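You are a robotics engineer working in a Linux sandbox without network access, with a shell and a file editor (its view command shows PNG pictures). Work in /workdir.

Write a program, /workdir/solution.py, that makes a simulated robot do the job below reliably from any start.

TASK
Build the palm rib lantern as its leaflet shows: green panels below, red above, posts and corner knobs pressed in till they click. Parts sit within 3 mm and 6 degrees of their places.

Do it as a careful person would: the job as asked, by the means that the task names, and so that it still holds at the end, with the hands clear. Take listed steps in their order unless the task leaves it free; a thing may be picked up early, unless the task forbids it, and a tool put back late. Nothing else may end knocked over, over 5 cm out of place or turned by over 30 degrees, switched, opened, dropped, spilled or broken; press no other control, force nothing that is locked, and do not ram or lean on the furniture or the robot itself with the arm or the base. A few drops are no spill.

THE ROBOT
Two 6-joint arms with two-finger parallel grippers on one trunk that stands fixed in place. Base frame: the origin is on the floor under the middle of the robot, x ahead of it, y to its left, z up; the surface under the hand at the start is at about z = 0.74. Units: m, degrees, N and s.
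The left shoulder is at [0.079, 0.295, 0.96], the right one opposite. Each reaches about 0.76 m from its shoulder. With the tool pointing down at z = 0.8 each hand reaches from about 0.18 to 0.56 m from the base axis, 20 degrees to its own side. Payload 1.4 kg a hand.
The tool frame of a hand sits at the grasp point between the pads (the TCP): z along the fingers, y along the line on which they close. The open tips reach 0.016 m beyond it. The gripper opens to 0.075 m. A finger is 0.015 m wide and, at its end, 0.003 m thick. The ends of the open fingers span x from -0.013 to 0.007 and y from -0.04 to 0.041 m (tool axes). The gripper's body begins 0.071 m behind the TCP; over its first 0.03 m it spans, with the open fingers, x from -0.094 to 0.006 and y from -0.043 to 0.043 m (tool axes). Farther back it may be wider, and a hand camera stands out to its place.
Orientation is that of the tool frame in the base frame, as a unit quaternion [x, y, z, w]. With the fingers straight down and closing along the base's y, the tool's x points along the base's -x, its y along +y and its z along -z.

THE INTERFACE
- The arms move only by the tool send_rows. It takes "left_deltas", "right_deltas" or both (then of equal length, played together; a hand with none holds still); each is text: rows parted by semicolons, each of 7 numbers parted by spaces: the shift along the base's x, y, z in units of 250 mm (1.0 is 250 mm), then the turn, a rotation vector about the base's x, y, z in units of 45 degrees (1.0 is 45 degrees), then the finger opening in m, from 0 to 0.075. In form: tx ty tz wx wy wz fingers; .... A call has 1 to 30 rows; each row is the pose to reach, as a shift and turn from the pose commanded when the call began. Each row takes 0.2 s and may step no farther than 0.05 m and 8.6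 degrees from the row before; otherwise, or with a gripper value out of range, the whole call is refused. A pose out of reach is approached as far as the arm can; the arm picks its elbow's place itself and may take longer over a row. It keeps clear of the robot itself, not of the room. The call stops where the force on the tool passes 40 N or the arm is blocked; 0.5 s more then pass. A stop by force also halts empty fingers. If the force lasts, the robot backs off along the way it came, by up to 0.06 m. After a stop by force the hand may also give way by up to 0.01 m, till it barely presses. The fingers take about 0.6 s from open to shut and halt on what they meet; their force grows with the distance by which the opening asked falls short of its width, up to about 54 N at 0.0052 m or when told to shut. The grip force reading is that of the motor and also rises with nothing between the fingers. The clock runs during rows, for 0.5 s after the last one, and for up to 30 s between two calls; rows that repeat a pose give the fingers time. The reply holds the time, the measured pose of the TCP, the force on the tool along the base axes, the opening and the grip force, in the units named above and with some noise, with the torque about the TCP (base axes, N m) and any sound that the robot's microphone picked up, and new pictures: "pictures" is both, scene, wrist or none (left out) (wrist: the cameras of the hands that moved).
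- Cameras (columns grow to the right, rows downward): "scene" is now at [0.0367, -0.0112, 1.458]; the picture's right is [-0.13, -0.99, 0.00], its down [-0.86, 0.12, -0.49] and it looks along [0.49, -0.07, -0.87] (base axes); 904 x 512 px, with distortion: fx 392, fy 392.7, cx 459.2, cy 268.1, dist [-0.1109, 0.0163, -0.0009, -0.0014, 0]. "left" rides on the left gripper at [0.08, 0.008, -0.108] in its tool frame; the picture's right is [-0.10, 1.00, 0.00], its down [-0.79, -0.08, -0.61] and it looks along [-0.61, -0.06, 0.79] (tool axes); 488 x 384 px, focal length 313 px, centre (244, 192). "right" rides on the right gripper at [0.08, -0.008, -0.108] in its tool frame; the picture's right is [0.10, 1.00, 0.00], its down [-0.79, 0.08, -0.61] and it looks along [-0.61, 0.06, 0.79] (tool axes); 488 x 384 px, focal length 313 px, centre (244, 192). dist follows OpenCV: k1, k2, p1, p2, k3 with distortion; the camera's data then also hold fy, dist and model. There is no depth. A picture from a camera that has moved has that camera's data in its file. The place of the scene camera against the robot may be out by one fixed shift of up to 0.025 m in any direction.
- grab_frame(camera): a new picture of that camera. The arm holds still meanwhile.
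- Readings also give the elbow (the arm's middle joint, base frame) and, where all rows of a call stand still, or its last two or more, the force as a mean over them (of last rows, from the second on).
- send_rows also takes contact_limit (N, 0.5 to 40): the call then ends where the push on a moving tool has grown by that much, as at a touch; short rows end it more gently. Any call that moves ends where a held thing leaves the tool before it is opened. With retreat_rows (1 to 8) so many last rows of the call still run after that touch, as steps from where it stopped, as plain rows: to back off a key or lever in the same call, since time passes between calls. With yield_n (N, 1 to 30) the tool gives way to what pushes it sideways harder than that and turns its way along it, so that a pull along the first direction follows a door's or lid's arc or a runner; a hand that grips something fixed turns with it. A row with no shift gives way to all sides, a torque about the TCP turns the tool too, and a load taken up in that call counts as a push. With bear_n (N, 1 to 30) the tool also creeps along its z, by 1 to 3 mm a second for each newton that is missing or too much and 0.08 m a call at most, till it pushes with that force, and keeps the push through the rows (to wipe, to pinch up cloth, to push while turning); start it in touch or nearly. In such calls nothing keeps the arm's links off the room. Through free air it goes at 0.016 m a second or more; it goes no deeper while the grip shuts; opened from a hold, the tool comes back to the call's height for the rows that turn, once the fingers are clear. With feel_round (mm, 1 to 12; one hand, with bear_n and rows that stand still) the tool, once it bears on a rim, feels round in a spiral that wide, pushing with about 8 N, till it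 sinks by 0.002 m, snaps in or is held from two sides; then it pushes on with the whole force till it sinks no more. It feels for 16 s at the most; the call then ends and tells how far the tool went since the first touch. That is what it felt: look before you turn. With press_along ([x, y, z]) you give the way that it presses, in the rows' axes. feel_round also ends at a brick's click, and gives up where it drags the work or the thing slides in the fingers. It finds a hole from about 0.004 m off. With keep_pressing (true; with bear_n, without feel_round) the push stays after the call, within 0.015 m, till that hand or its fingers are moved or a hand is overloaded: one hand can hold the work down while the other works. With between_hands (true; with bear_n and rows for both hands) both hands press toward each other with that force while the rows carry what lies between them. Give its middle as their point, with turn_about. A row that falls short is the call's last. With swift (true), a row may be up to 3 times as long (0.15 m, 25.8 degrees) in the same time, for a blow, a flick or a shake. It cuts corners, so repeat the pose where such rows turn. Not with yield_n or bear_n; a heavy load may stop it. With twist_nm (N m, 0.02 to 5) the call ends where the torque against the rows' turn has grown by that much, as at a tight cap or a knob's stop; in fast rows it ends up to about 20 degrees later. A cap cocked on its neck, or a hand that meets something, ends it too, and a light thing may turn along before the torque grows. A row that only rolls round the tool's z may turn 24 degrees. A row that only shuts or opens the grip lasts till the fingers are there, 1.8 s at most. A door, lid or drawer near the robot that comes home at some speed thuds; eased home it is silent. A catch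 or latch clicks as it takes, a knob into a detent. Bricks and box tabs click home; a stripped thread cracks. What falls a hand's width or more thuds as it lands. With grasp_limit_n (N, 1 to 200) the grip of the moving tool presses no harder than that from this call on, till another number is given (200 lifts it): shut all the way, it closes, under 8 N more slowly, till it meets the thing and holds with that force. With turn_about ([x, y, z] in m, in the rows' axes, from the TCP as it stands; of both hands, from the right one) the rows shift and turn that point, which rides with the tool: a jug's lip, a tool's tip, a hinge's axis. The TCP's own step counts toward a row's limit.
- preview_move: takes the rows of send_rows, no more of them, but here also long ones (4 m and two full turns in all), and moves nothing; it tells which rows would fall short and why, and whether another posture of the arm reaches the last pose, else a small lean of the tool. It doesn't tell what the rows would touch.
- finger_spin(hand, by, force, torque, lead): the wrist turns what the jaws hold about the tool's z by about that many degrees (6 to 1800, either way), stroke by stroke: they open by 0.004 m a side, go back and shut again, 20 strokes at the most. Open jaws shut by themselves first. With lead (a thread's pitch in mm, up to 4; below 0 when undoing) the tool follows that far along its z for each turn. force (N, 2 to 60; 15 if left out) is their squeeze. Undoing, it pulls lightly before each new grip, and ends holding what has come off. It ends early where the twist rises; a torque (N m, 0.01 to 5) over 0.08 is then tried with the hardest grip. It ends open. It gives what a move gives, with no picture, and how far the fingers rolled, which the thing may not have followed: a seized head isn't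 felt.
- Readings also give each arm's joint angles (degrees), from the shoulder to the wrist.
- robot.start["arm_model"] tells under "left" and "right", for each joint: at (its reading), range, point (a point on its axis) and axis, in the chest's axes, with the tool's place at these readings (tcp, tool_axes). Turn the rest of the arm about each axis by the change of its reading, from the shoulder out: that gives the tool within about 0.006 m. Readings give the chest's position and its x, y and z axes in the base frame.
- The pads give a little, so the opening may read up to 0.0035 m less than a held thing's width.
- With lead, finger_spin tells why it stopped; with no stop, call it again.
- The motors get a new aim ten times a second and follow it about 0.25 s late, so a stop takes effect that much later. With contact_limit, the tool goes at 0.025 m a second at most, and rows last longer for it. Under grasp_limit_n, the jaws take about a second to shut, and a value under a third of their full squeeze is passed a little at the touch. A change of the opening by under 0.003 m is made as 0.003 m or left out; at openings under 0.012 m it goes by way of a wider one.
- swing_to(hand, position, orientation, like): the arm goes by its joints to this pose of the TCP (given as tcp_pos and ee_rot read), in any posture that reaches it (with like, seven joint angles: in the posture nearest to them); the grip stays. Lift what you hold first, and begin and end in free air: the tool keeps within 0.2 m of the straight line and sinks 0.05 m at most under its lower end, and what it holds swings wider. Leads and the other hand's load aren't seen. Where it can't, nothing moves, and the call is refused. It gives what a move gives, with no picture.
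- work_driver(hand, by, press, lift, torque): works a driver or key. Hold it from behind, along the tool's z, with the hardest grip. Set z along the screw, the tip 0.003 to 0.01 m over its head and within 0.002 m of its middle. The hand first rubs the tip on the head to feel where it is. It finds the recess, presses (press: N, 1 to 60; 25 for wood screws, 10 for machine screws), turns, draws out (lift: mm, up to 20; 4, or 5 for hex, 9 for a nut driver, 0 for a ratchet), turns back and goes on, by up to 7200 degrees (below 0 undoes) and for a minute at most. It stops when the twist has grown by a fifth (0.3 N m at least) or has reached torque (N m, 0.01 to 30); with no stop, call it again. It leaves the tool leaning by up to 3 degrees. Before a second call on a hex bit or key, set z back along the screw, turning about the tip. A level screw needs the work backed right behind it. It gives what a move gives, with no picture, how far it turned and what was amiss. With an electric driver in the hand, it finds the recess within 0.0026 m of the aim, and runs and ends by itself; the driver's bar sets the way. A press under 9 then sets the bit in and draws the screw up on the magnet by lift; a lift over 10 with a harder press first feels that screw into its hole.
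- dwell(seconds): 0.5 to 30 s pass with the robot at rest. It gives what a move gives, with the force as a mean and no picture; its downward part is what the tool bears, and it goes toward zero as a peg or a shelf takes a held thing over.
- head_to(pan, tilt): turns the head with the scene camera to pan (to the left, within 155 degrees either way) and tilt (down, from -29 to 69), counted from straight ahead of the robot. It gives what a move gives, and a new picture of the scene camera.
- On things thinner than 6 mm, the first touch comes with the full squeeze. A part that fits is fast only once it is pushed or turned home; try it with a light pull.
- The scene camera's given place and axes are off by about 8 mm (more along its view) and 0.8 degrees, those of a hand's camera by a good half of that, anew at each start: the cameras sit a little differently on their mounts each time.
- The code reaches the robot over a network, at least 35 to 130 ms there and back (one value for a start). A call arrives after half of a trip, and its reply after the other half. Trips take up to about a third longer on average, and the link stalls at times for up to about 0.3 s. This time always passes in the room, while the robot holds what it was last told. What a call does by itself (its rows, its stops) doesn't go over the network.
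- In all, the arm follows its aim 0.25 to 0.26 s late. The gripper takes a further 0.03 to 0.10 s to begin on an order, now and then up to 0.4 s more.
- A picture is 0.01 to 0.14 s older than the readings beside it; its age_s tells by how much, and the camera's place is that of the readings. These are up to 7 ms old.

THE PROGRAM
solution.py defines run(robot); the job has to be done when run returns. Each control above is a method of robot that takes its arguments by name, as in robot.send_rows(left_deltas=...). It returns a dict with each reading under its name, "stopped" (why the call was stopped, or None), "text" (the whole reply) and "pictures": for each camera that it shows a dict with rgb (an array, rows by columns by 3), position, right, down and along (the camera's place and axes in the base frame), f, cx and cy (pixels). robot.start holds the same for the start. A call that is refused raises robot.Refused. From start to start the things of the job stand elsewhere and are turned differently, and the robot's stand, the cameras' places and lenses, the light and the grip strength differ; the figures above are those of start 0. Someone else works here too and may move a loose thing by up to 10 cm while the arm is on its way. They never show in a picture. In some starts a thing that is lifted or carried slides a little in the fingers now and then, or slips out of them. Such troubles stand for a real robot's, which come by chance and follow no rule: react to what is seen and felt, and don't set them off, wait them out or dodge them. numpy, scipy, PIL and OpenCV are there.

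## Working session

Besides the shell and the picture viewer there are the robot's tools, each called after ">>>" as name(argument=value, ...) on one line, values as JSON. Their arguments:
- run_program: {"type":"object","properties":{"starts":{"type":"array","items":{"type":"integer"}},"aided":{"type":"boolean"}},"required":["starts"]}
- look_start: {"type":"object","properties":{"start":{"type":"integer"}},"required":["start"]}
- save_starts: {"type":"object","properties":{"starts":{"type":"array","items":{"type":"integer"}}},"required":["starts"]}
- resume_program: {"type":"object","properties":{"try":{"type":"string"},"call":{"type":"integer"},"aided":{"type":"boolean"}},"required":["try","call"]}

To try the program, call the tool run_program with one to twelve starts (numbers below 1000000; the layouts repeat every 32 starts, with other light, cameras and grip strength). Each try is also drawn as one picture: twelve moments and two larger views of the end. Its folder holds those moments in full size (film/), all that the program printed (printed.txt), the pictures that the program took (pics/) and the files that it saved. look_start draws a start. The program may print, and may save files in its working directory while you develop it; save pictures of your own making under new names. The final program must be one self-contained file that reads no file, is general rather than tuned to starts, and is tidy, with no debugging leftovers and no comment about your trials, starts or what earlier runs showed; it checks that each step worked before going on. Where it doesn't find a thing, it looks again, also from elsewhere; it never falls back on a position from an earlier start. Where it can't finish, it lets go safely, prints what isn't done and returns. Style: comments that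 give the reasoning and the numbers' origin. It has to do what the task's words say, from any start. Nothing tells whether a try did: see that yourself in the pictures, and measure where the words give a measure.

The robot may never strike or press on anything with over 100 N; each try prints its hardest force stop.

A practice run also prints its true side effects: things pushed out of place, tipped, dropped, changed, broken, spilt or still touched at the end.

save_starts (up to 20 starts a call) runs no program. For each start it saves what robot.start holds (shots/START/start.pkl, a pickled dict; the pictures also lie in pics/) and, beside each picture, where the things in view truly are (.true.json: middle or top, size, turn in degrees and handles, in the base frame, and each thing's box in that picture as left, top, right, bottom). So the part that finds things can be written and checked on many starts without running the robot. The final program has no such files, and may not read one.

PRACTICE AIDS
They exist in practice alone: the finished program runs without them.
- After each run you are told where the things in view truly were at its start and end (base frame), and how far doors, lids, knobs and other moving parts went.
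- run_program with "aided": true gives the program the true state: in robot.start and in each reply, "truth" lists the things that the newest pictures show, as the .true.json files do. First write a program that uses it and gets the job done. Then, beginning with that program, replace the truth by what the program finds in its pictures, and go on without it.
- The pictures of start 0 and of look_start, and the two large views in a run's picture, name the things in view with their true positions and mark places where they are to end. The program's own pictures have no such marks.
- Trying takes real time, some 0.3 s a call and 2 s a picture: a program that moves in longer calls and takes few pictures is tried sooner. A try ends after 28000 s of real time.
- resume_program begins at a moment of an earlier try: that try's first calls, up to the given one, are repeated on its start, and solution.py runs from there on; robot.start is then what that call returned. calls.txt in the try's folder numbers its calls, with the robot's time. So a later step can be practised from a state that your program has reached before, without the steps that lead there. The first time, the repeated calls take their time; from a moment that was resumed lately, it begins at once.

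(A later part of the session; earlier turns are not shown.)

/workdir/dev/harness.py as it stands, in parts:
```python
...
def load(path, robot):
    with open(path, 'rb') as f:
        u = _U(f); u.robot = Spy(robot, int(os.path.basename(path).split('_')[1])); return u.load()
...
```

```bash
cd /workdir; cat src/p9*.py; cat dev/dry.py dev/harness.py dev/dbg.py dev/replay.py dev/load.py dev/x1.py
```

```text
# ------------------------------------------------------------------------------------- the job

def leaflet_steps(base):
    """The leaflet's steps after the base: each kind of part with its seats."""
    corners = shift(*(CORNERS * POST_AT * MM).T)
    walls = turn("z", [0, 90, 180, 270]) @ shift(y=POST_AT * MM)
    middle = [np.eye(4)]
    foot = BASE_TOP - TENON
    shoulder, peg = foot + POST_SHOULDER, foot + POST_LENGTH
    deck = shoulder + FRAME_TOP
    # Kind, places, height of its underside when home, and height at which it first meets something.
    steps = [(CUP, middle, RECESS_FLOOR, BASE_TOP), (CANDLE, middle, RECESS_FLOOR + CUP_FLOOR, RECESS_FLOOR + 22),
             (POST, corners, foot, BASE_TOP), (PANELS[GREEN], walls, BASE_TOP, peg),
             (PANELS[RED], walls, BASE_TOP + PANEL_HEIGHT, peg), (FRAME, middle, shoulder, peg),
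             (KNOB, corners, deck, peg), (ROOF, middle, deck - ROOF_PLUG, deck)]
    return [(kind, [Seat(base, shift(z=home * MM) @ place, (first - home) * MM) for place in places])
            for kind, places, home, first in steps]


class Job(Worker):
    """Makes room, slides the base to where both hands reach all over it, and follows the leaflet."""

    def __init__(self, robot):
        super().__init__(robot)
        self.base, self.fitted = None, {}  # fitted: the part in each seat that is done

    def loose(self):
        return [part for part in self.parts if part.parent is None and part not in self.lost]

    def overlook(self):
        """Clears the scene camera's view, and finds again what is not where it was."""
        for arm in self.arms:
            if not arm.held:
                arm.park()
        self.overview = self.take_picture(self.head)
        for part in self.loose():
            # Nothing is learnt from this coarse view, whose errors would be the same each time.
            share = self.observe(part, self.overview, self.head, enough=2)
            if share is not None and share < 0.5:
                self.lose(part)
        self.search_picture(self.overview, self.head, self.lost)
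        if not self.lost and not any(arm.held for arm in self.arms):
            self.fence(self.overview)

    def hunt(self, part):
        """Searches with the hands' cameras, first where the scene camera cannot see."""
        places = np.array(box(np.arange(0.2, 0.8, 0.08), np.arange(-0.6, 0.5, 0.08), [TABLE]))
        patches = places[:, None] + np.array(box(*[np.linspace(-0.04, 0.04, 5)] * 2, [0.01]))
        hidden = ~self.bare(patches) & (self.wall_gaps(patches.reshape(-1, 3)) > 0).reshape(len(places), -1)
        nearness = length(places - part.pose[:3, 3]) if part.pose[2, 3] else length(places - self.base.pose[:3, 3]) / 3
        for index in np.argsort(nearness / 0.1 - 2 * np.minimum(hidden.mean(1), 0.5))[:16]:
            arm = self.arms[int(places[index, 1] < 0)]
            arm = arm.other if arm.held else arm
            if not arm.other.held:
                arm.other.park()
            view = self.best_view(arm, patches[index, ::2])
            if view is not None:
                arm.travel(view, grip=0.075)
                self.look(arm.camera)
                self.search_picture(self.picture, arm.camera, self.lost, places[index, :2, None] + [-0.16, 0.16])
            if part not in self.lost:
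                return
        raise Trouble(f"the {part.kind.name} is nowhere to be seen")

    def wall_gaps(self, points):
        blocks = self.wall.kind.blocks
        return block_gaps(blocks, self.wall.pose, points) if len(blocks) else np.full(len(points), np.inf)

    # ---- making room

    def crowding(self, spot, part, pose):
        """Whether a part at this pose is in the way of the base's slide to the spot, or of the hands there."""
        cloud = carry(pose, part.kind.cloud) * [1, 1, 0] + (TABLE + 0.01) * Z
        way = between(self.base.pose, spot, np.linspace(0, 1, 12))
        slide = min(block_gaps(BASE.blocks, step, cloud).min() for step in way[1:])
        return slide < 0.012 or (part.kind in HANDLING and block_gaps(BASE.blocks, spot, cloud.mean(0)[None])[0] < 0.05)

    def work_spot(self):
        """Where the lantern is best built.  The hands reach least far at its top; both reach all of it
        when it stands about 0.34 m out, midway between the shoulders and square to them."""
        quarter = turn("z", 90 * np.round(yaw_of(self.base.pose) / 90))
        places = np.array(box(np.arange(0.31, 0.42, 0.01), np.arange(-0.09, 0.091, 0.015), [TABLE]))
        others = [part for part in self.loose() if part is not self.base]
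        racks = self.of_kind(POST_RACK, PANEL_RACK)

        def trouble(index, _):
            spot = shift(*places[index]) @ quarter
            if not self.bare(carry(spot, np.array(box(*[np.linspace(-0.08, 0.08, 7)] * 2, [0]))), self.things).all():
                return np.inf, None
            blockers = [part for part in others if self.crowding(spot, part, part.pose)]
            room = min(block_gaps(rack.kind.blocks, rack.pose, carry(spot, BASE.cloud)).min() for rack in racks)
            if set(blockers) & set(racks):
                return np.inf, None
            return len(blockers) + (max(0.05 - room, 0) / 0.02) ** 2, spot

        spot = cheapest(length((places[:, :2] - [0.34, 0]) / [0.035, 0.04]) ** 2, trouble)[2]
        if spot is None:
            raise Trouble("there is no room to build the lantern")
        return spot

    def open_places(self, part, spot):
        """Seats on bare table near the part, with room round them and clear of the lantern's spot."""
        places = np.array(box(np.arange(0.22, 0.56, 0.02), np.arange(-0.56, 0.56, 0.02), [TABLE]))
        reach = length(part.kind.cloud[:, :2]).max()
        around = np.vstack([ring(radius, 0, sides=16) for radius in (reach / 2, reach + 0.012)])
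        places = places[self.bare(places[:, None] + around, [part]).all(1)]
        others = np.vstack([carry(other.pose, other.kind.cloud[::3]) for other in self.things if other is not part])
        seats = []
        for place in places[np.argsort(length(places - part.pose[:3, 3]))]:
            pose = shift(*place) @ turn("z", yaw_of(part.pose))
            if (all(length(place - seat.pose[:3, 3]) > 0.05 for seat in seats) and len(seats) < 8
                    and length((others - place)[:, :2]).min() > max(reach + 0.025, 0.055)
                    and length(place - spot[:3, 3]) > reach + 0.14 and not self.crowding(spot, part, pose)):
                seats.append(Seat(None, pose))
        return seats

    def plan_aside(self, part, spot):
        seats = self.open_places(part, spot)
        return choose(self.arms, part, seats) if seats else None

    def next_for_base(self, spot):
        """The next move towards having the base at the spot, or None when it is there."""
        off = twist_of(inverse(spot) @ self.base.pose)
        if length(off[:2]) < 0.015 and abs(np.degrees(off[5])) < 8:
            return None
        blockers = [part for part in self.loose() if part is not self.base and part.kind in HANDLING
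                    and self.crowding(spot, part, part.pose)]
        for plan in (self.plan_aside(part, spot) for part in blockers):
            if plan:
                return plan
        if blockers:
            raise Trouble(f"the {blockers[0].kind.name} cannot be put out of the base's way")
        plan = choose(self.arms, self.base, [Seat(None, spot)], turning=False)
        if not plan:
            raise Trouble("the base cannot be reached")
        return plan

    # ---- building

    def next_for(self, kind, seats):
        """The next move towards filling one of the seats, the far ones first."""
        parts = [part for part in self.of_kind(kind) if part not in self.fitted.values() and part not in self.lost]
        for seat in sorted(seats, key=lambda seat: -seat.pose[0, 3]):
            best = None
            for part in sorted(parts, key=lambda part: length(part.pose[:3, 3] - seat.pose[:3, 3])):
                best = choose(self.arms, part, [seat], best.cost - 0.3 if best else np.inf) or best
            if best:
                return best
        # Where no one grip suits both ends, the part is put down nearer by and taken afresh.
        for part in parts:
            plan = kind not in (POST, *PANELS.values()) and self.plan_aside(part, self.base.pose)
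            if plan:
                return plan
        raise Trouble(f"no {kind.name} can be reached")

    def tidy_up(self):
        """After a trouble: sets down what a hand still holds, and opens and draws back the hands."""
        for arm in self.arms:
            if arm.held:
                arm.held.hand_over(None)
                self.lose(arm.held)
                arm.held = None
            arm.set_grip(min(arm.opening + 0.012, 0.075))
            arm.glide(backed(arm.pose, [0.03])[0])

    def persist(self, kind, next_move):
        """Carries out moves till none is left, looking over the table before each one."""
        failures = 0
        while True:
            try:
                self.overlook()
                spare = [part for part in self.of_kind(kind) if part not in self.fitted.values()]
                for part in self.lost[:]:
                    if part in self.lost and (part.kind in (BASE, POST_RACK, PANEL_RACK) or set(spare) <= set(self.lost) and part in spare):
                        self.hunt(part)
                plan = next_move()
                if plan is None:
                    return
                self.carry_out(plan)
                if plan.goal.parent is self.base:
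                    self.fitted[plan.goal] = plan.part
            except Trouble as trouble:
                failures += 1
                print(f"Trouble: {trouble}.")
                self.tidy_up()
                if failures > 5:
                    raise

    def prepare(self):
        self.survey()
        self.base, = self.of_kind(BASE)
        for arm in self.arms[::-1]:
            self.calibrate(arm)
        self.steps = leaflet_steps(self.base)
        self.spot = self.work_spot()

    def build(self):
        self.persist(BASE, lambda: self.next_for_base(self.spot)) if not self.fitted else None
        for kind, seats in self.steps:
            def next_move():
                free = [seat for seat in seats if seat not in self.fitted]
                return self.next_for(kind, free) if free else None

            if any(seat not in self.fitted for seat in seats):
                self.persist(kind, next_move)


def run(robot):
    job = Job(robot)
    job.prepare()
    job.build()
# offline dry run of the plans on saved layouts: dry.py n...
exec(open('/workdir/dev/replay.py').read())
def offline(n):
    path='/tmp/lay%d.pkl'%n; o=pickle.load(open(glob.glob('/workdir/runs/00[89]_start%d/log.pkl'%n)[0],'rb'))[-1][4]
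    class R: start=pickle.load(open('/workdir/shots/%d/start.pkl'%n,'rb')); Refused=Exception
    b=Job(Spy(R)); b.call=lambda name,**k:{'pictures':{'scene':o['pictures']['scene']}}
    for a in b.arms: a.read=a.reading_for(a.PARKED); a.correct(np.zeros(30)); a.read_pose=a.command=tool_pose(a.sign,a.read)
    b.survey(); b.base,=b.of_kind(BASE)
    tr=[t for t in o['truth'] if t['name']=='lantern base'][0]; d=shift(*(np.array(tr['centre'][:2])-b.base.pose[:2,3]))
    for t in b.parts:
        if t.parent is None and t not in b.lost: t.local=d@t.local
    b.head.error=inverse(b.head.given)@d@b.head.pose; b.fence(b.overview)
    b.steps=leaflet_steps(b.base); return b
def tell(p): return '%s%s:%.1f/%d%s'%(p.part.kind.name[:3],p.arm.side[0].upper(),p.cost,round(np.degrees(np.arccos(-p.grip[2,2]))),'/d%d'%round(p.drop*1e3) if p.drop else '')+('' if p.goal.parent else '>%d,%d'%tuple(p.goal.pose[:2,3]*1e3))
def fake(b,p):
    p.part.put(p.seat.parent,p.seat.local,np.zeros(6))
    if p.goal.parent: b.fitted[p.goal]=p.part
if __name__=='__main__':
  for n in map(int,sys.argv[1:]):
    b=offline(n); out=[]; t0=time.time()
    try:
        spot=b.work_spot()
        for k in range(8):
            p=b.next_for_base(spot)
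            if not p: break
            out.append(tell(p)); fake(b,p)
        for kind,seats in b.steps:
            for k in range(8):
                free=[s for s in seats if s not in b.fitted]
                if not free or not [t for t in b.of_kind(kind) if t not in b.lost and t not in b.fitted.values()]: break
                try: p=b.next_for(kind,free)
                except Trouble as e: out.append('!!%s %s'%(e,[(t.pose[:2,3]*1e3).round().tolist() for t in b.of_kind(kind) if t not in b.lost and t not in b.fitted.values()])); break
                out.append(tell(p)); fake(b,p)
    except Trouble as e: out.append('!!%s'%e)
    print(n,'%.0fs'%(time.time()-t0),*out,flush=True)


# ---- dev harness: call log, checkpoints, overlays
import pickle, os, time, sys
_G = globals()
def _names():
    d = {k: v for k, v in _G.items() if isinstance(v, (type, Kind))}
    d.update({f'PANELS{k}': v for k, v in PANELS.items()}); d.update({f'FINGERS{k}': v for k, v in FINGERS.items()})
    return d
class _P(pickle.Pickler):
    def persistent_id(s, o):
        if isinstance(o, (type, Kind)): return s.ids.get(id(o))
        if isinstance(o, Spy): return 'robot'
        if isinstance(o, Picture): return 'none'
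class _U(pickle.Unpickler):
    def persistent_load(s, k): return s.robot if k == 'robot' else None if k == 'none' else _names()[k]
class Spy:
    def __init__(s, robot, n=0): s.r = robot; s.start = robot.start; s.Refused = robot.Refused; s.n = n; s.truth = {}; s.t0 = time.time(); s.t = 0
    def __getattr__(s, name):
        def f(**kw):
            o = getattr(s.r, name)(**kw); s.n += 1; s.t = o.get('t', s.t); s.last = o
            with open('log.pkl', 'ab') as fh: pickle.dump((s.n, name, kw, {k: ({c: {a: b for a, b in d.items() if a != 'rgb'} for c, d in v.items()} if k == 'pictures' and v else v) for k, v in o.items()}), fh)
            if 'truth' in o and o.get('pictures'): s.truth = o['truth']
            extra = {k: v for k, v in o.items() if not k.startswith(('left_', 'right_', 'chest', 'head', 'left j', 'right j')) and k not in ('t', 'text', 'pictures', 'truth', 'stops so far') and not k.startswith('stopped in') and v}
            if extra: print('   #%d %s %s' % (s.n, name, extra))
            return o
        return f
def save(bench, tag):
    with open(f'ck_{bench.robot.n:04d}_{tag}.pkl', 'wb') as f:
        p = _P(f); p.ids = {id(v): k for k, v in _names().items()}; p.dump(bench)
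def load(path, robot):
    with open(path, 'rb') as f:
        u = _U(f); u.robot = Spy(robot, int(os.path.basename(path).split('_')[1])); return u.load()
_look = Bench.look
_obs = World.observe; _sh = {}
def _spy_obs(self, thing, *a, **k):
    r = _obs(self, thing, *a, **k); _sh.setdefault(thing, []).append(r if r is None else round(float(r), 2)); return r
World.observe = _spy_obs
VERBOSE = True
def _spy_look(self, camera, *wanted):
    before = {t: inverse(camera.pose) @ t.pose for t in self.things}
    self.asked = (camera, wanted); save(self, 'look'); _sh.clear()
    r = _look(self, camera, *wanted); n = self.robot.n
    cv2.imwrite(f'ov_{n:04d}.jpg', overlay(self, self.picture, camera, s=2 if camera.arm else 1), [1, 85])
    if VERBOSE: print('  look #%d' % n, camera.arm.side if camera.arm else 'scene', *['| %s %s %s' % (t.kind.name, _sh.get(t), np.array2string(mmdeg(twist_of(inverse(before[t]) @ inverse(camera.pose) @ t.pose)), precision=1) if s else '') for t, s in dict(zip(wanted, r)).items() if t in before and t.kind.name != 'finger'])
    return r
Bench.look = _spy_look
def where(t): return '%s %s yaw %.1f tilt %.1f' % (t.kind.name, (t.pose[:3, 3] * 1e3).round(1), yaw_of(t.pose), tilt_of(t.pose))
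def forces(arm): o = arm.bench.robot.last; return 'F %s op %.1f gf %s' % (o.get(arm.side + '_mean force', o[arm.side + '_wrist_force']), arm.opening * 1e3, o[arm.side + '_finger_force'])


# ---- dev only
np.set_printoptions(precision=2, suppress=True, linewidth=200)
def overlay(world, picture, camera, things=None, s=2, flip=None, match=True):
    im = cv2.resize(picture.rgb.astype(np.uint8)[..., ::-1], None, fx=s, fy=s, interpolation=cv2.INTER_CUBIC)
    for th in things or world.things:
        o = Outline(th, world.things, picture, camera.pose)
        if not len(o.points): continue
        seen = inverse(camera.pose) @ th.pose
        off, found = o.match(picture, seen, 2)
        uv = picture.project(carry(seen, o.points))
        for p, b, f, d in zip(uv, o.bold, found, off):
            good = f and abs(d) < 1.2
            col = ((0, 255, 0) if good else (0, 0, 255)) if b else ((255, 255, 0) if good else (255, 0, 255))
            cv2.circle(im, tuple((((p + .5) * s - .5) * 16).astype(int)), 10 if s < 3 else 22, col, -1, cv2.LINE_AA, 4)
    if flip is None: flip = camera.arm is not None
    return im[::-1, ::-1].copy() if flip else im
def sheet(ims, cols, name):
    h = max(a.shape[0] for a in ims); w = max(a.shape[1] for a in ims)
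    ims = [cv2.copyMakeBorder(a, 0, h - a.shape[0], 0, w - a.shape[1], 0) for a in ims]
    while len(ims) % cols: ims.append(ims[0] * 0)
    cv2.imwrite(name, np.vstack([np.hstack(ims[i:i + cols]) for i in range(0, len(ims), cols)]))
def mmdeg(t): return np.r_[t[:3] * 1e3, np.degrees(t[3:])]
def picdata(path):
    import json
    d = json.load(open(path[:-4] + '.json')); d['rgb'] = cv2.imread(path)[..., ::-1].copy(); return d
# offline: exec this; readlog(run), relook(run, n) -> bench, camera, wanted, picture as at look #n
exec(open('/workdir/dev/load.py').read())
exec(open('/workdir/dev/harness.py').read().split('_look = Bench.look')[0]); exec('def where' + open('/workdir/dev/harness.py').read().split('def where')[1])
def rundir(run): return glob.glob('/workdir/runs/%03d_*' % run)[0] if isinstance(run, int) else '/workdir/runs/' + run
def readlog(run):
    out = {}
    with open(rundir(run) + '/log.pkl', 'rb') as f:
        while True:
            try: e = pickle.load(f); out[e[0]] = e[1:]
            except EOFError: return out
class Fake:
    start = None; Refused = Exception
def reply_at(run, n, log=None):
    log = log or readlog(run); o = log[n][2]
    k = sum(1 for m in log if m < n and log[m][2].get('pictures'))
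    fs = sorted([f for f in glob.glob(rundir(run) + '/pics/*.png') if not os.path.basename(f).startswith('000_')], key=lambda f: int(os.path.basename(f).split('_')[0]))
    for c, d in (o.get('pictures') or {}).items():
        assert c in fs[k]; d['rgb'] = cv2.imread(fs[k])[..., ::-1].copy()
    return o
def relook(run, n):
    b = load(rundir(run) + '/ck_%04d_look.pkl' % (n - 1), Fake); o = reply_at(run, n)
    def call(name, **k):
        for a in b.arms:
            if a.side + '_tcp_pos' in o: a.take_readings(o)
        return o
    b.call = call
    return (b,) + b.asked
import glob,pickle,time,sys
for _f in sorted(glob.glob('/workdir/src/p*.py'))+['/workdir/dev/dbg.py']:
    exec(compile(open(_f).read(),_f,'exec'))
def run(robot):
    b = Bench(Spy(robot)); t0 = time.time()
    b.survey(); print('survey', time.time() - t0, [t.kind.name for t in b.lost])
    for a in b.arms[::-1]:
        b.calibrate(a); print(a.errors[:18], mmdeg(twist_of(inverse(a.shoulder) @ a.leaning)), mmdeg(twist_of(a.camera.error)))
    b.arms[0].park(); b.look(b.head, *b.parts[9:12])
    for t in b.parts:
        if t.parent is None: print(where(t))
    print([t.kind.name[0] for t in b.parts[1:9]], time.time() - t0, b.robot.t)
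    save(b, 'cal')
```

View /workdir/start0/pics/000_scene.png

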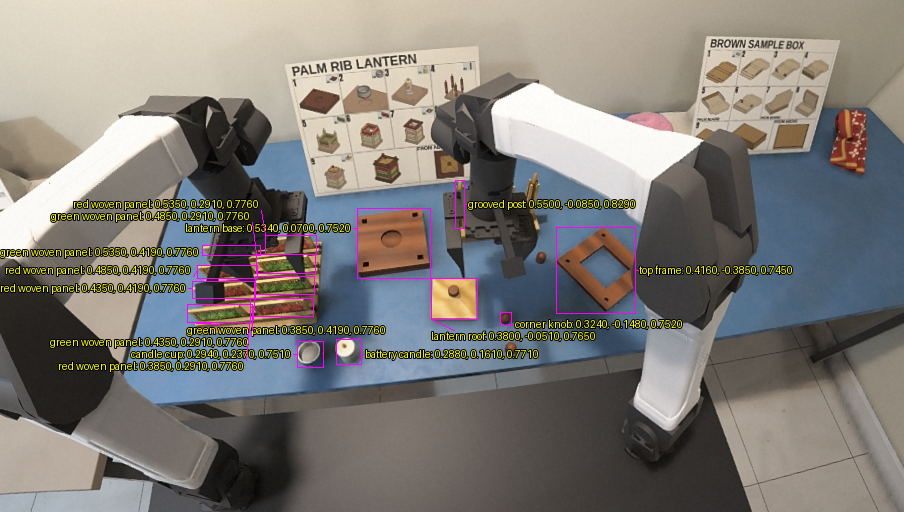

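```bash
cd /workdir; export OMP_NUM_THREADS=1 OPENBLAS_NUM_THREADS=1; (python3 dev/dry.py 0 1 2 3 4 5 6 7 > /tmp/d1.txt 2>&1 &) ; python3 dev/dry.py 8 9 10 11 14 16 28 29 > /tmp/d2.txt 2>&1; sleep 20; cat /tmp/d1.txt /tmp/d2.txt
```

```text
0 15s rooR:0.2/10>479,-540 basL:0.2/10>340,0 cupL:2.3/5 canL:0.5/10 posR:1.0/20 posR:0.9/20 posR:0.9/20 posR:0.3/15 greL:2.1/25/d16 greL:1.9/20/d16 greL:3.1/25/d16 greL:2.4/20/d16 redL:1.3/25 redL:1.2/20 redL:1.6/25 redL:3.0/15 !!no top frame can be reached [[412.0, -385.0]] knoL:2.3/15 knoR:2.1/10 knoL:2.0/10 !!no knob can be reached [[656.0, -141.0]] rooR:0.3/15
1 38s rooR:0.1/15>519,-540 knoL:3.4/0>279,140 basL:0.3/10>340,0 cupL:2.9/35>339,-179 cupR:2.3/5 canL:1.9/25 posR:0.7/15 posR:0.9/20 posR:0.8/15 posR:0.3/15 greL:2.3/25/d16 greL:1.8/20/d16 greL:2.6/25/d16 greL:2.7/20/d16 redL:1.4/25 redL:0.9/20 redL:1.7/25 redL:2.2/20 topR:4.1/0 knoL:4.5/10 knoR:3.9/10 !!no knob can be reached [[601.0, -62.0], [635.0, -202.0]] rooR:0.3/15
2 21s knoR:3.4/0>399,-379 basL:0.7/10>350,0 cupL:2.4/5 canR:1.2/10 posR:1.4/25 posR:0.9/25 posR:1.8/30 posR:2.9/35 greL:2.4/25/d16 greL:1.9/20/d16 greL:4.9/25/d16 !!no green panel can be reached [[582.0, 420.0]] redL:1.9/25 redL:0.9/20 redL:2.0/30 !!no red panel can be reached [[583.0, 292.0]] topR:4.2/0 knoR:5.0/20 knoR:4.0/10 !!no knob can be reached [[676.0, -30.0]] rooR:0.4/15
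3 49s rooR:0.1/10>559,-299 canL:0.0/10>339,220 knoL:3.4/0>339,300 knoL:3.4/0>299,440 basL:0.2/10>350,0 cupL:1.9/30>339,380 cupL:2.3/5 canL:0.5/10 posR:1.2/25 posR:1.8/30 posR:2.8/35 posR:4.3/40 greL:2.3/25/d16 greL:1.8/20/d16 greL:4.2/25/d16 !!no green panel can be reached [[587.0, 470.0]] redL:1.6/25 redL:0.8/20 redL:1.6/30 !!no red panel can be reached [[586.0, 342.0]] topR:4.1/0 knoL:4.0/10 knoL:5.1/20 !!no knob can be reached [[625.0, 37.0], [549.0, -28.0]] rooR:0.4/15
4 48s rooR:0.0/15>399,-540 knoR:3.4/0>299,-159 knoL:3.4/0>299,160 knoL:3.8/10>319,240 basL:0.3/15>350,0 cupL:2.3/5 canL:0.5/10 posR:1.2/25 posR:1.8/30 posR:2.8/35 posR:4.0/35 greL:2.3/25/d16 greL:1.8/20/d16 greL:4.2/25/d16 !!no green panel can be reached [[588.0, 471.0]] redL:1.6/25 redL:0.8/20 redL:1.6/30 !!no red panel can be reached [[587.0, 343.0]] topR:4.1/0 knoL:4.0/10 knoR:4.0/10 knoL:3.5/5 rooR:0.4/15
5 23s rooR:0.0/10>479,-540 basL:0.3/10>340,15 cupL:2.6/0 canR:0.5/10 posR:0.9/15 posR:0.6/15 posR:0.5/15 posR:0.2/15 greL:2.2/25/d16 greL:1.7/20/d16 greL:2.6/25/d16 greL:1.9/20/d16 redR:0.8/30 redL:0.9/20 redL:1.6/25 redL:1.0/20 !!no top frame can be reached [[313.0, -424.0]] knoR:2.7/20 knoR:2.1/10 !!no knob can be reached [[610.0, -12.0], [188.0, -247.0]] rooR:0.4/15
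6 23s rooR:0.2/10>479,-560 canL:0.0/10>299,160 cupR:0.1/10>419,-179 basR:0.5/10>320,-45 cupR:2.3/5 canL:0.5/10 posR:1.0/20 posR:0.8/20 posR:0.6/15 posR:0.3/15 greL:2.0/25/d16 greL:1.7/20/d16 greL:5.1/25/d16 greL:3.6/20/d16 redL:1.1/25 redL:1.5/25 redL:3.2/30 redL:1.0/20 topR:3.3/0 knoL:4.3/10 knoR:3.7/5 !!no knob can be reached [[565.0, -197.0]] rooR:0.3/15
7 13s basR:0.3/10>340,-30 cupR:2.5/10 canR:0.5/10 posR:0.6/15 posR:0.5/15 posR:0.6/15 posR:0.2/15 greL:2.3/25/d16 greL:1.6/20/d16 greL:4.3/25/d16 greL:1.8/20/d16 redR:0.7/25 redL:0.8/20 redL:2.8/30 redL:1.0/20 topR:3.5/0 knoL:4.4/10 knoR:3.8/10 knoR:5.1/20 rooR:0.3/15
8 27s knoL:3.4/0>299,160 basL:0.3/10>350,0 cupL:2.3/5 canL:10.0/55 posR:1.2/25 posR:1.1/25 posR:0.8/20 posR:1.9/30 greL:2.5/25/d16 greL:1.7/20/d16 greL:4.0/25/d16 !!no green panel can be reached [[587.0, 370.0]] redL:1.6/25 redL:0.9/20 redL:2.8/25 !!no red panel can be reached [[587.0, 242.0]] topR:4.1/0 knoL:4.0/10 knoR:4.4/15 knoR:4.2/10 !!no knob can be reached [[655.0, -9.0]] rooR:0.4/15
9 20s rooR:0.1/10>399,-459 basL:0.4/10>310,-15 cupL:2.3/5 canL:0.5/10 posR:1.0/20 posR:0.9/20 posR:0.6/15 posR:0.3/15 greL:2.1/25/d16 greL:1.8/20/d16 greL:3.1/25/d16 greL:2.6/20/d16 redL:1.2/25 redL:1.0/20 redL:1.9/30 redL:1.8/20 topR:3.3/0 knoL:3.9/10 knoR:3.8/5 knoR:3.8/10 rooR:0.2/15
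10 31s rooR:0.1/10>379,-439 knoL:3.4/0>260,160 basL:0.2/15>340,30 cupL:2.8/0 canL:0.7/10 posR:1.0/20 posR:0.8/15 posR:0.6/15 posR:0.2/15 greL:1.9/25/d16 greL:1.8/20/d16 greL:2.2/25/d16 greL:1.6/20/d16 redL:1.4/25 redL:1.0/20 redL:1.0/25 redL:0.7/20 topR:4.6/0 knoL:3.9/10 knoL:8.3/0 !!no knob can be reached [[672.0, -3.0]] rooR:0.4/15
11 14s rooR:0.1/10>499,-459 basL:0.4/10>340,-30 cupR:2.3/5 canL:0.5/10 posR:0.7/15 posR:0.9/20 posR:0.9/20 posR:0.3/15 greL:2.5/25/d16 greL:1.8/20/d16 greL:3.9/30/d32 greL:2.7/20/d16 redL:1.6/25 redL:1.0/20 redL:2.2/30 redL:2.2/20 topR:3.5/0 knoL:4.1/10 knoR:3.8/10 knoL:5.6/20 rooR:0.2/15
14 90s knoR:3.4/0>479,-379 basR:0.3/10>320,45 !!no cup can be reached [[193.0, 78.0]] canL:4.4/10 posR:0.9/20 posR:0.2/10 posR:1.8/30 posR:1.9/25 greL:2.1/20/d16 greL:1.7/20/d16 greL:2.0/20/d16 !!no green panel can be reached [[439.0, 370.0]] redL:1.3/25 redL:0.9/20 redL:1.2/20 redR:10.4/50/d8 topR:4.5/0 knoL:5.2/20 knoR:4.0/10 knoR:4.3/15 !!no knob can be reached [[447.0, -45.0]] rooR:1.6/25
16 36s canR:0.0/10>319,-159 knoL:3.4/0>299,440 knoL:3.4/0>299,360 basL:0.2/10>350,0 !!no cup can be reached [[701.0, 265.0]] canR:0.0/10 posR:1.2/25 posR:1.0/25 posR:1.8/30 posR:2.5/30 greL:2.4/25/d16 greL:2.0/20/d16 greL:5.5/25/d16 !!no green panel can be reached [[587.0, 420.0]] redL:1.5/25 redL:1.1/20 redL:2.0/30 !!no red panel can be reached [[586.0, 292.0]] topR:4.1/0 knoL:4.0/10 knoL:5.1/20 !!no knob can be reached [[766.0, -272.0], [660.0, 142.0]] rooL:0.4/15
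28 18s rooR:0.1/10>379,-520 cupL:0.1/10>299,440 knoL:3.9/10>399,200 knoL:3.4/0>339,300 !!the knob cannot be put out of the base's way
29 43s basL:0.3/10>360,45 cupL:6.3/5 canL:2.7/5 posR:1.5/25 posR:0.6/15 posR:0.6/15 posR:0.2/10 greL:2.4/25/d16 greL:1.4/20/d16 greL:2.4/20/d16 greL:1.9/20/d16 redL:1.5/25 redL:1.0/20 redL:1.0/25 redL:1.2/15 topR:6.0/0 knoL:4.5/10 knoR:4.4/15 knoL:6.6/5 !!no knob can be reached [[527.0, -88.0]] !!no roof can be reached [[205.0, -90.0]]
```

```bash
cd /workdir; ls shots/0 shots/0/pics; ls runs | head -50; python3 - <<'E'
import json,glob,numpy as np
for n in range(32):
    seen={}
    for f in glob.glob(f'/workdir/shots/{n}/pics/*.true.json'):
        d=json.load(open(f))
        for t in (d if isinstance(d,list) else d.get('things',d.get('truth'))):
            seen[(t['name'],tuple(np.round(t['centre'][:2],2)))]=t
    by={}
    for (nm,_),t in seen.items(): by.setdefault(nm,[]).append((np.array(t['centre'][:2])*1000).round().astype(int).tolist())
    pan=[p for k,v in by.items() if 'panel' in k for p in v]
    print(n,'base',by.get('lantern base'),'panx',max(p[0] for p in pan) if pan else None,'pany',sorted({p[1] for p in pan}),'post',by.get('grooved post',[None])[:1],'fr',by.get('top frame'),'roof',by.get('lantern roof'),'cup',by.get('candle cup'),'can',by.get('battery candle'),'kn',by.get('corner knob'))
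print(by.keys())
E
```

```text
shots/0:
pics
start.pkl

shots/0/pics:
000_left.json
000_left.png
000_left.true.json
000_right.json
000_right.png
000_right.true.json
000_scene.json
000_scene.png
000_scene.true.json
002_start1
004_start0
005_start18
006_start14
006_start18
007_start18
008_start0
008_start1
008_start10
008_start11
008_start2
008_start3
008_start4
008_start5
008_start6
008_start7
008_start8
008_start9
009_start14
009_start16
009_start28
009_start29
010_start18
011_start0
012_start0
013_start0
014_start0
015_start0
016_start0
017_start0
018_start0
019_start0
020_start0
021_start0
022_start0
023_start0
024_start0
0 base [[534, 70]] panx 535 pany [291, 419] post [[550, -85]] fr [[416, -385]] roof [[380, -51]] cup [[294, 237]] can [[288, 161]] kn [[324, -148]]
1 base [[471, -3]] panx 535 pany [241, 369] post [[550, -135]] fr [[397, -415]] roof [[312, -77]] cup [[600, -4]] can [[600, 168]] kn [[328, 28]]
2 base [[561, 137]] panx 585 pany [291, 419] post [[600, -85]] fr [[394, -188]] roof [[570, -331]] cup [[381, 231]] can [[517, -238]] kn [[513, -111]]
3 base [[491, 181]] panx 585 pany [341, 469] post [[600, -35]] fr [[385, -206]] roof [[371, -36]] cup [[641, 194]] can [[368, 188]] kn [[549, -28]]
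4 base [[569, 162]] panx 585 pany [341, 469] post [[600, -35]] fr [[426, -299]] roof [[383, 113]] cup [[353, 392]] can [[362, 318]] kn [[310, -37]]
5 base [[447, -6]] panx 485 pany [191, 319] post [[500, -185]] fr [[318, -424]] roof [[283, -66]] cup [[237, 328]] can [[419, -120]] kn [[541, -456]]
6 base [[540, -62]] panx 535 pany [141, 269] post [[550, -235]] fr [[370, -398]] roof [[319, -175]] cup [[326, -18]] can [[263, -13]] kn [[444, 53]]
7 base [[383, -38]] panx 485 pany [141, 269] post [[500, -235]] fr [[360, -468]] roof [[381, -288]] cup [[262, 158]] can [[307, -155]] kn [[528, 98]]
8 base [[518, 55]] panx 585 pany [241, 369] post [[600, -135]] fr [[366, -368]] roof [[412, -171]] cup [[373, 199]] can [[636, -77]] kn [[655, -8]]
9 base [[521, 59]] panx 535 pany [241, 369] post [[550, -135]] fr [[439, -288]] roof [[330, -43]] cup [[323, 332]] can [[326, 206]] kn [[357, 124]]
10 base [[492, 179]] panx 485 pany [341, 469] post [[500, -35]] fr [[328, -228]] roof [[400, 14]] cup [[269, 410]] can [[247, 249]] kn [[339, 169]]
11 base [[504, 10]] panx 535 pany [241, 369] post [[550, -135]] fr [[365, -351]] roof [[334, -63]] cup [[413, -177]] can [[351, 104]] kn [[582, 169]]
12 base [[387, -45]] panx 485 pany [141, 269] post [[500, -235]] fr [[306, -501]] roof [[297, -326]] cup [[559, 56]] can [[217, -43]] kn [[441, -178]]
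13 base [[481, 120]] panx 485 pany [291, 419] post [[500, -85]] fr [[372, -225]] roof [[277, -63]] cup [[242, 144]] can [[268, 295]] kn [[381, -21]]
14 base [[406, 66]] panx 435 pany [241, 369] post [[450, -135]] fr [[315, -411]] roof [[243, -106]] cup [[192, 76]] can [[206, 368]] kn [[587, -362]]
15 base [[401, -26]] panx 485 pany [141, 269] post [[500, -235]] fr [[365, -463]] roof [[349, -189]] cup [[249, -250]] can [[284, 166]] kn [[355, -267]]
16 base [[517, 83]] panx 585 pany [291, 419] post [[600, -85]] fr [[466, -244]] roof [[348, 205]] cup [[701, 265]] can [[318, -4]] kn [[382, 91]]
17 base [[459, 114]] panx 535 pany [291, 419] post [[550, -85]] fr [[342, -271]] roof [[360, -84]] cup [[580, 75]] can [[278, 392]] kn [[472, -281]]
18 base [[366, -33]] panx 435 pany [141, 269] post [[450, -235]] fr [[286, -494]] roof [[283, -250]] cup [[491, 67]] can [[393, -147]] kn [[470, -180]]
19 base [[364, 168]] panx 485 pany [341, 469] post [[500, -35]] fr [[316, -243]] roof [[366, -24]] cup [[284, 366]] can [[525, 143]] kn [[579, 138]]
20 base [[486, -67]] panx 485 pany [141, 269] post [[500, -235]] fr [[343, -456]] roof [[327, -179]] cup [[274, 136]] can [[333, -21]] kn [[409, 51]]
21 base [[514, 130]] panx 485 pany [341, 469] post [[500, -35]] fr [[291, -172]] roof [[284, 10]] cup [[302, 122]] can [[239, 273]] kn [[442, -66]]
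22 base [[501, 0]] panx 485 pany [191, 319] post [[500, -185]] fr [[386, -301]] roof [[280, 68]] cup [[238, 270]] can [[230, 179]] kn [[358, 83]]
23 base [[495, 17]] panx 485 pany [191, 319] post [[500, -185]] fr [[300, -413]] roof [[260, -184]] cup [[274, 35]] can [[375, -183]] kn [[443, -123]]
24 base [[535, 120]] panx 535 pany [291, 419] post [[550, -85]] fr [[353, -342]] roof [[336, 3]] cup [[303, 318]] can [[511, -37]] kn [[310, -96]]
25 base [[410, 84]] panx 485 pany [241, 369] post [[500, -135]] fr [[333, -335]] roof [[372, -86]] cup [[231, 165]] can [[229, 21]] kn [[524, 88]]
26 base [[404, 108]] panx 435 pany [291, 419] post [[450, -85]] fr [[292, -322]] roof [[316, -127]] cup [[213, 380]] can [[214, 229]] kn [[534, 28]]
27 base [[464, 127]] panx 485 pany [291, 419] post [[500, -85]] fr [[316, -279]] roof [[296, -29]] cup [[268, 247]] can [[310, 149]] kn [[252, 97]]
28 base [[563, 157]] panx 585 pany [341, 469] post [[600, -35]] fr [[472, -244]] roof [[376, 49]] cup [[438, 200]] can [[372, 414]] kn [[524, -17]]
29 base [[365, 39]] panx 435 pany [291, 419] post [[450, -85]] fr [[303, -333]] roof [[204, -89]] cup [[501, 61]] can [[235, 262]] kn [[273, -176]]
30 base [[523, 68]] panx 535 pany [241, 369] post [[550, -135]] fr [[364, -330]] roof [[329, -12]] cup [[319, 341]] can [[267, 219]] kn [[455, -83]]
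31 base [[415, 89]] panx 485 pany [241, 369] post [[500, -135]] fr [[358, -303]] roof [[366, -94]] cup [[270, 84]] can [[266, -124]] kn [[470, -69]]
dict_keys(['lantern base', 'candle cup', 'battery candle', 'green woven panel', 'red woven panel', 'top frame', 'lantern roof', 'grooved post', 'corner knob'])
```

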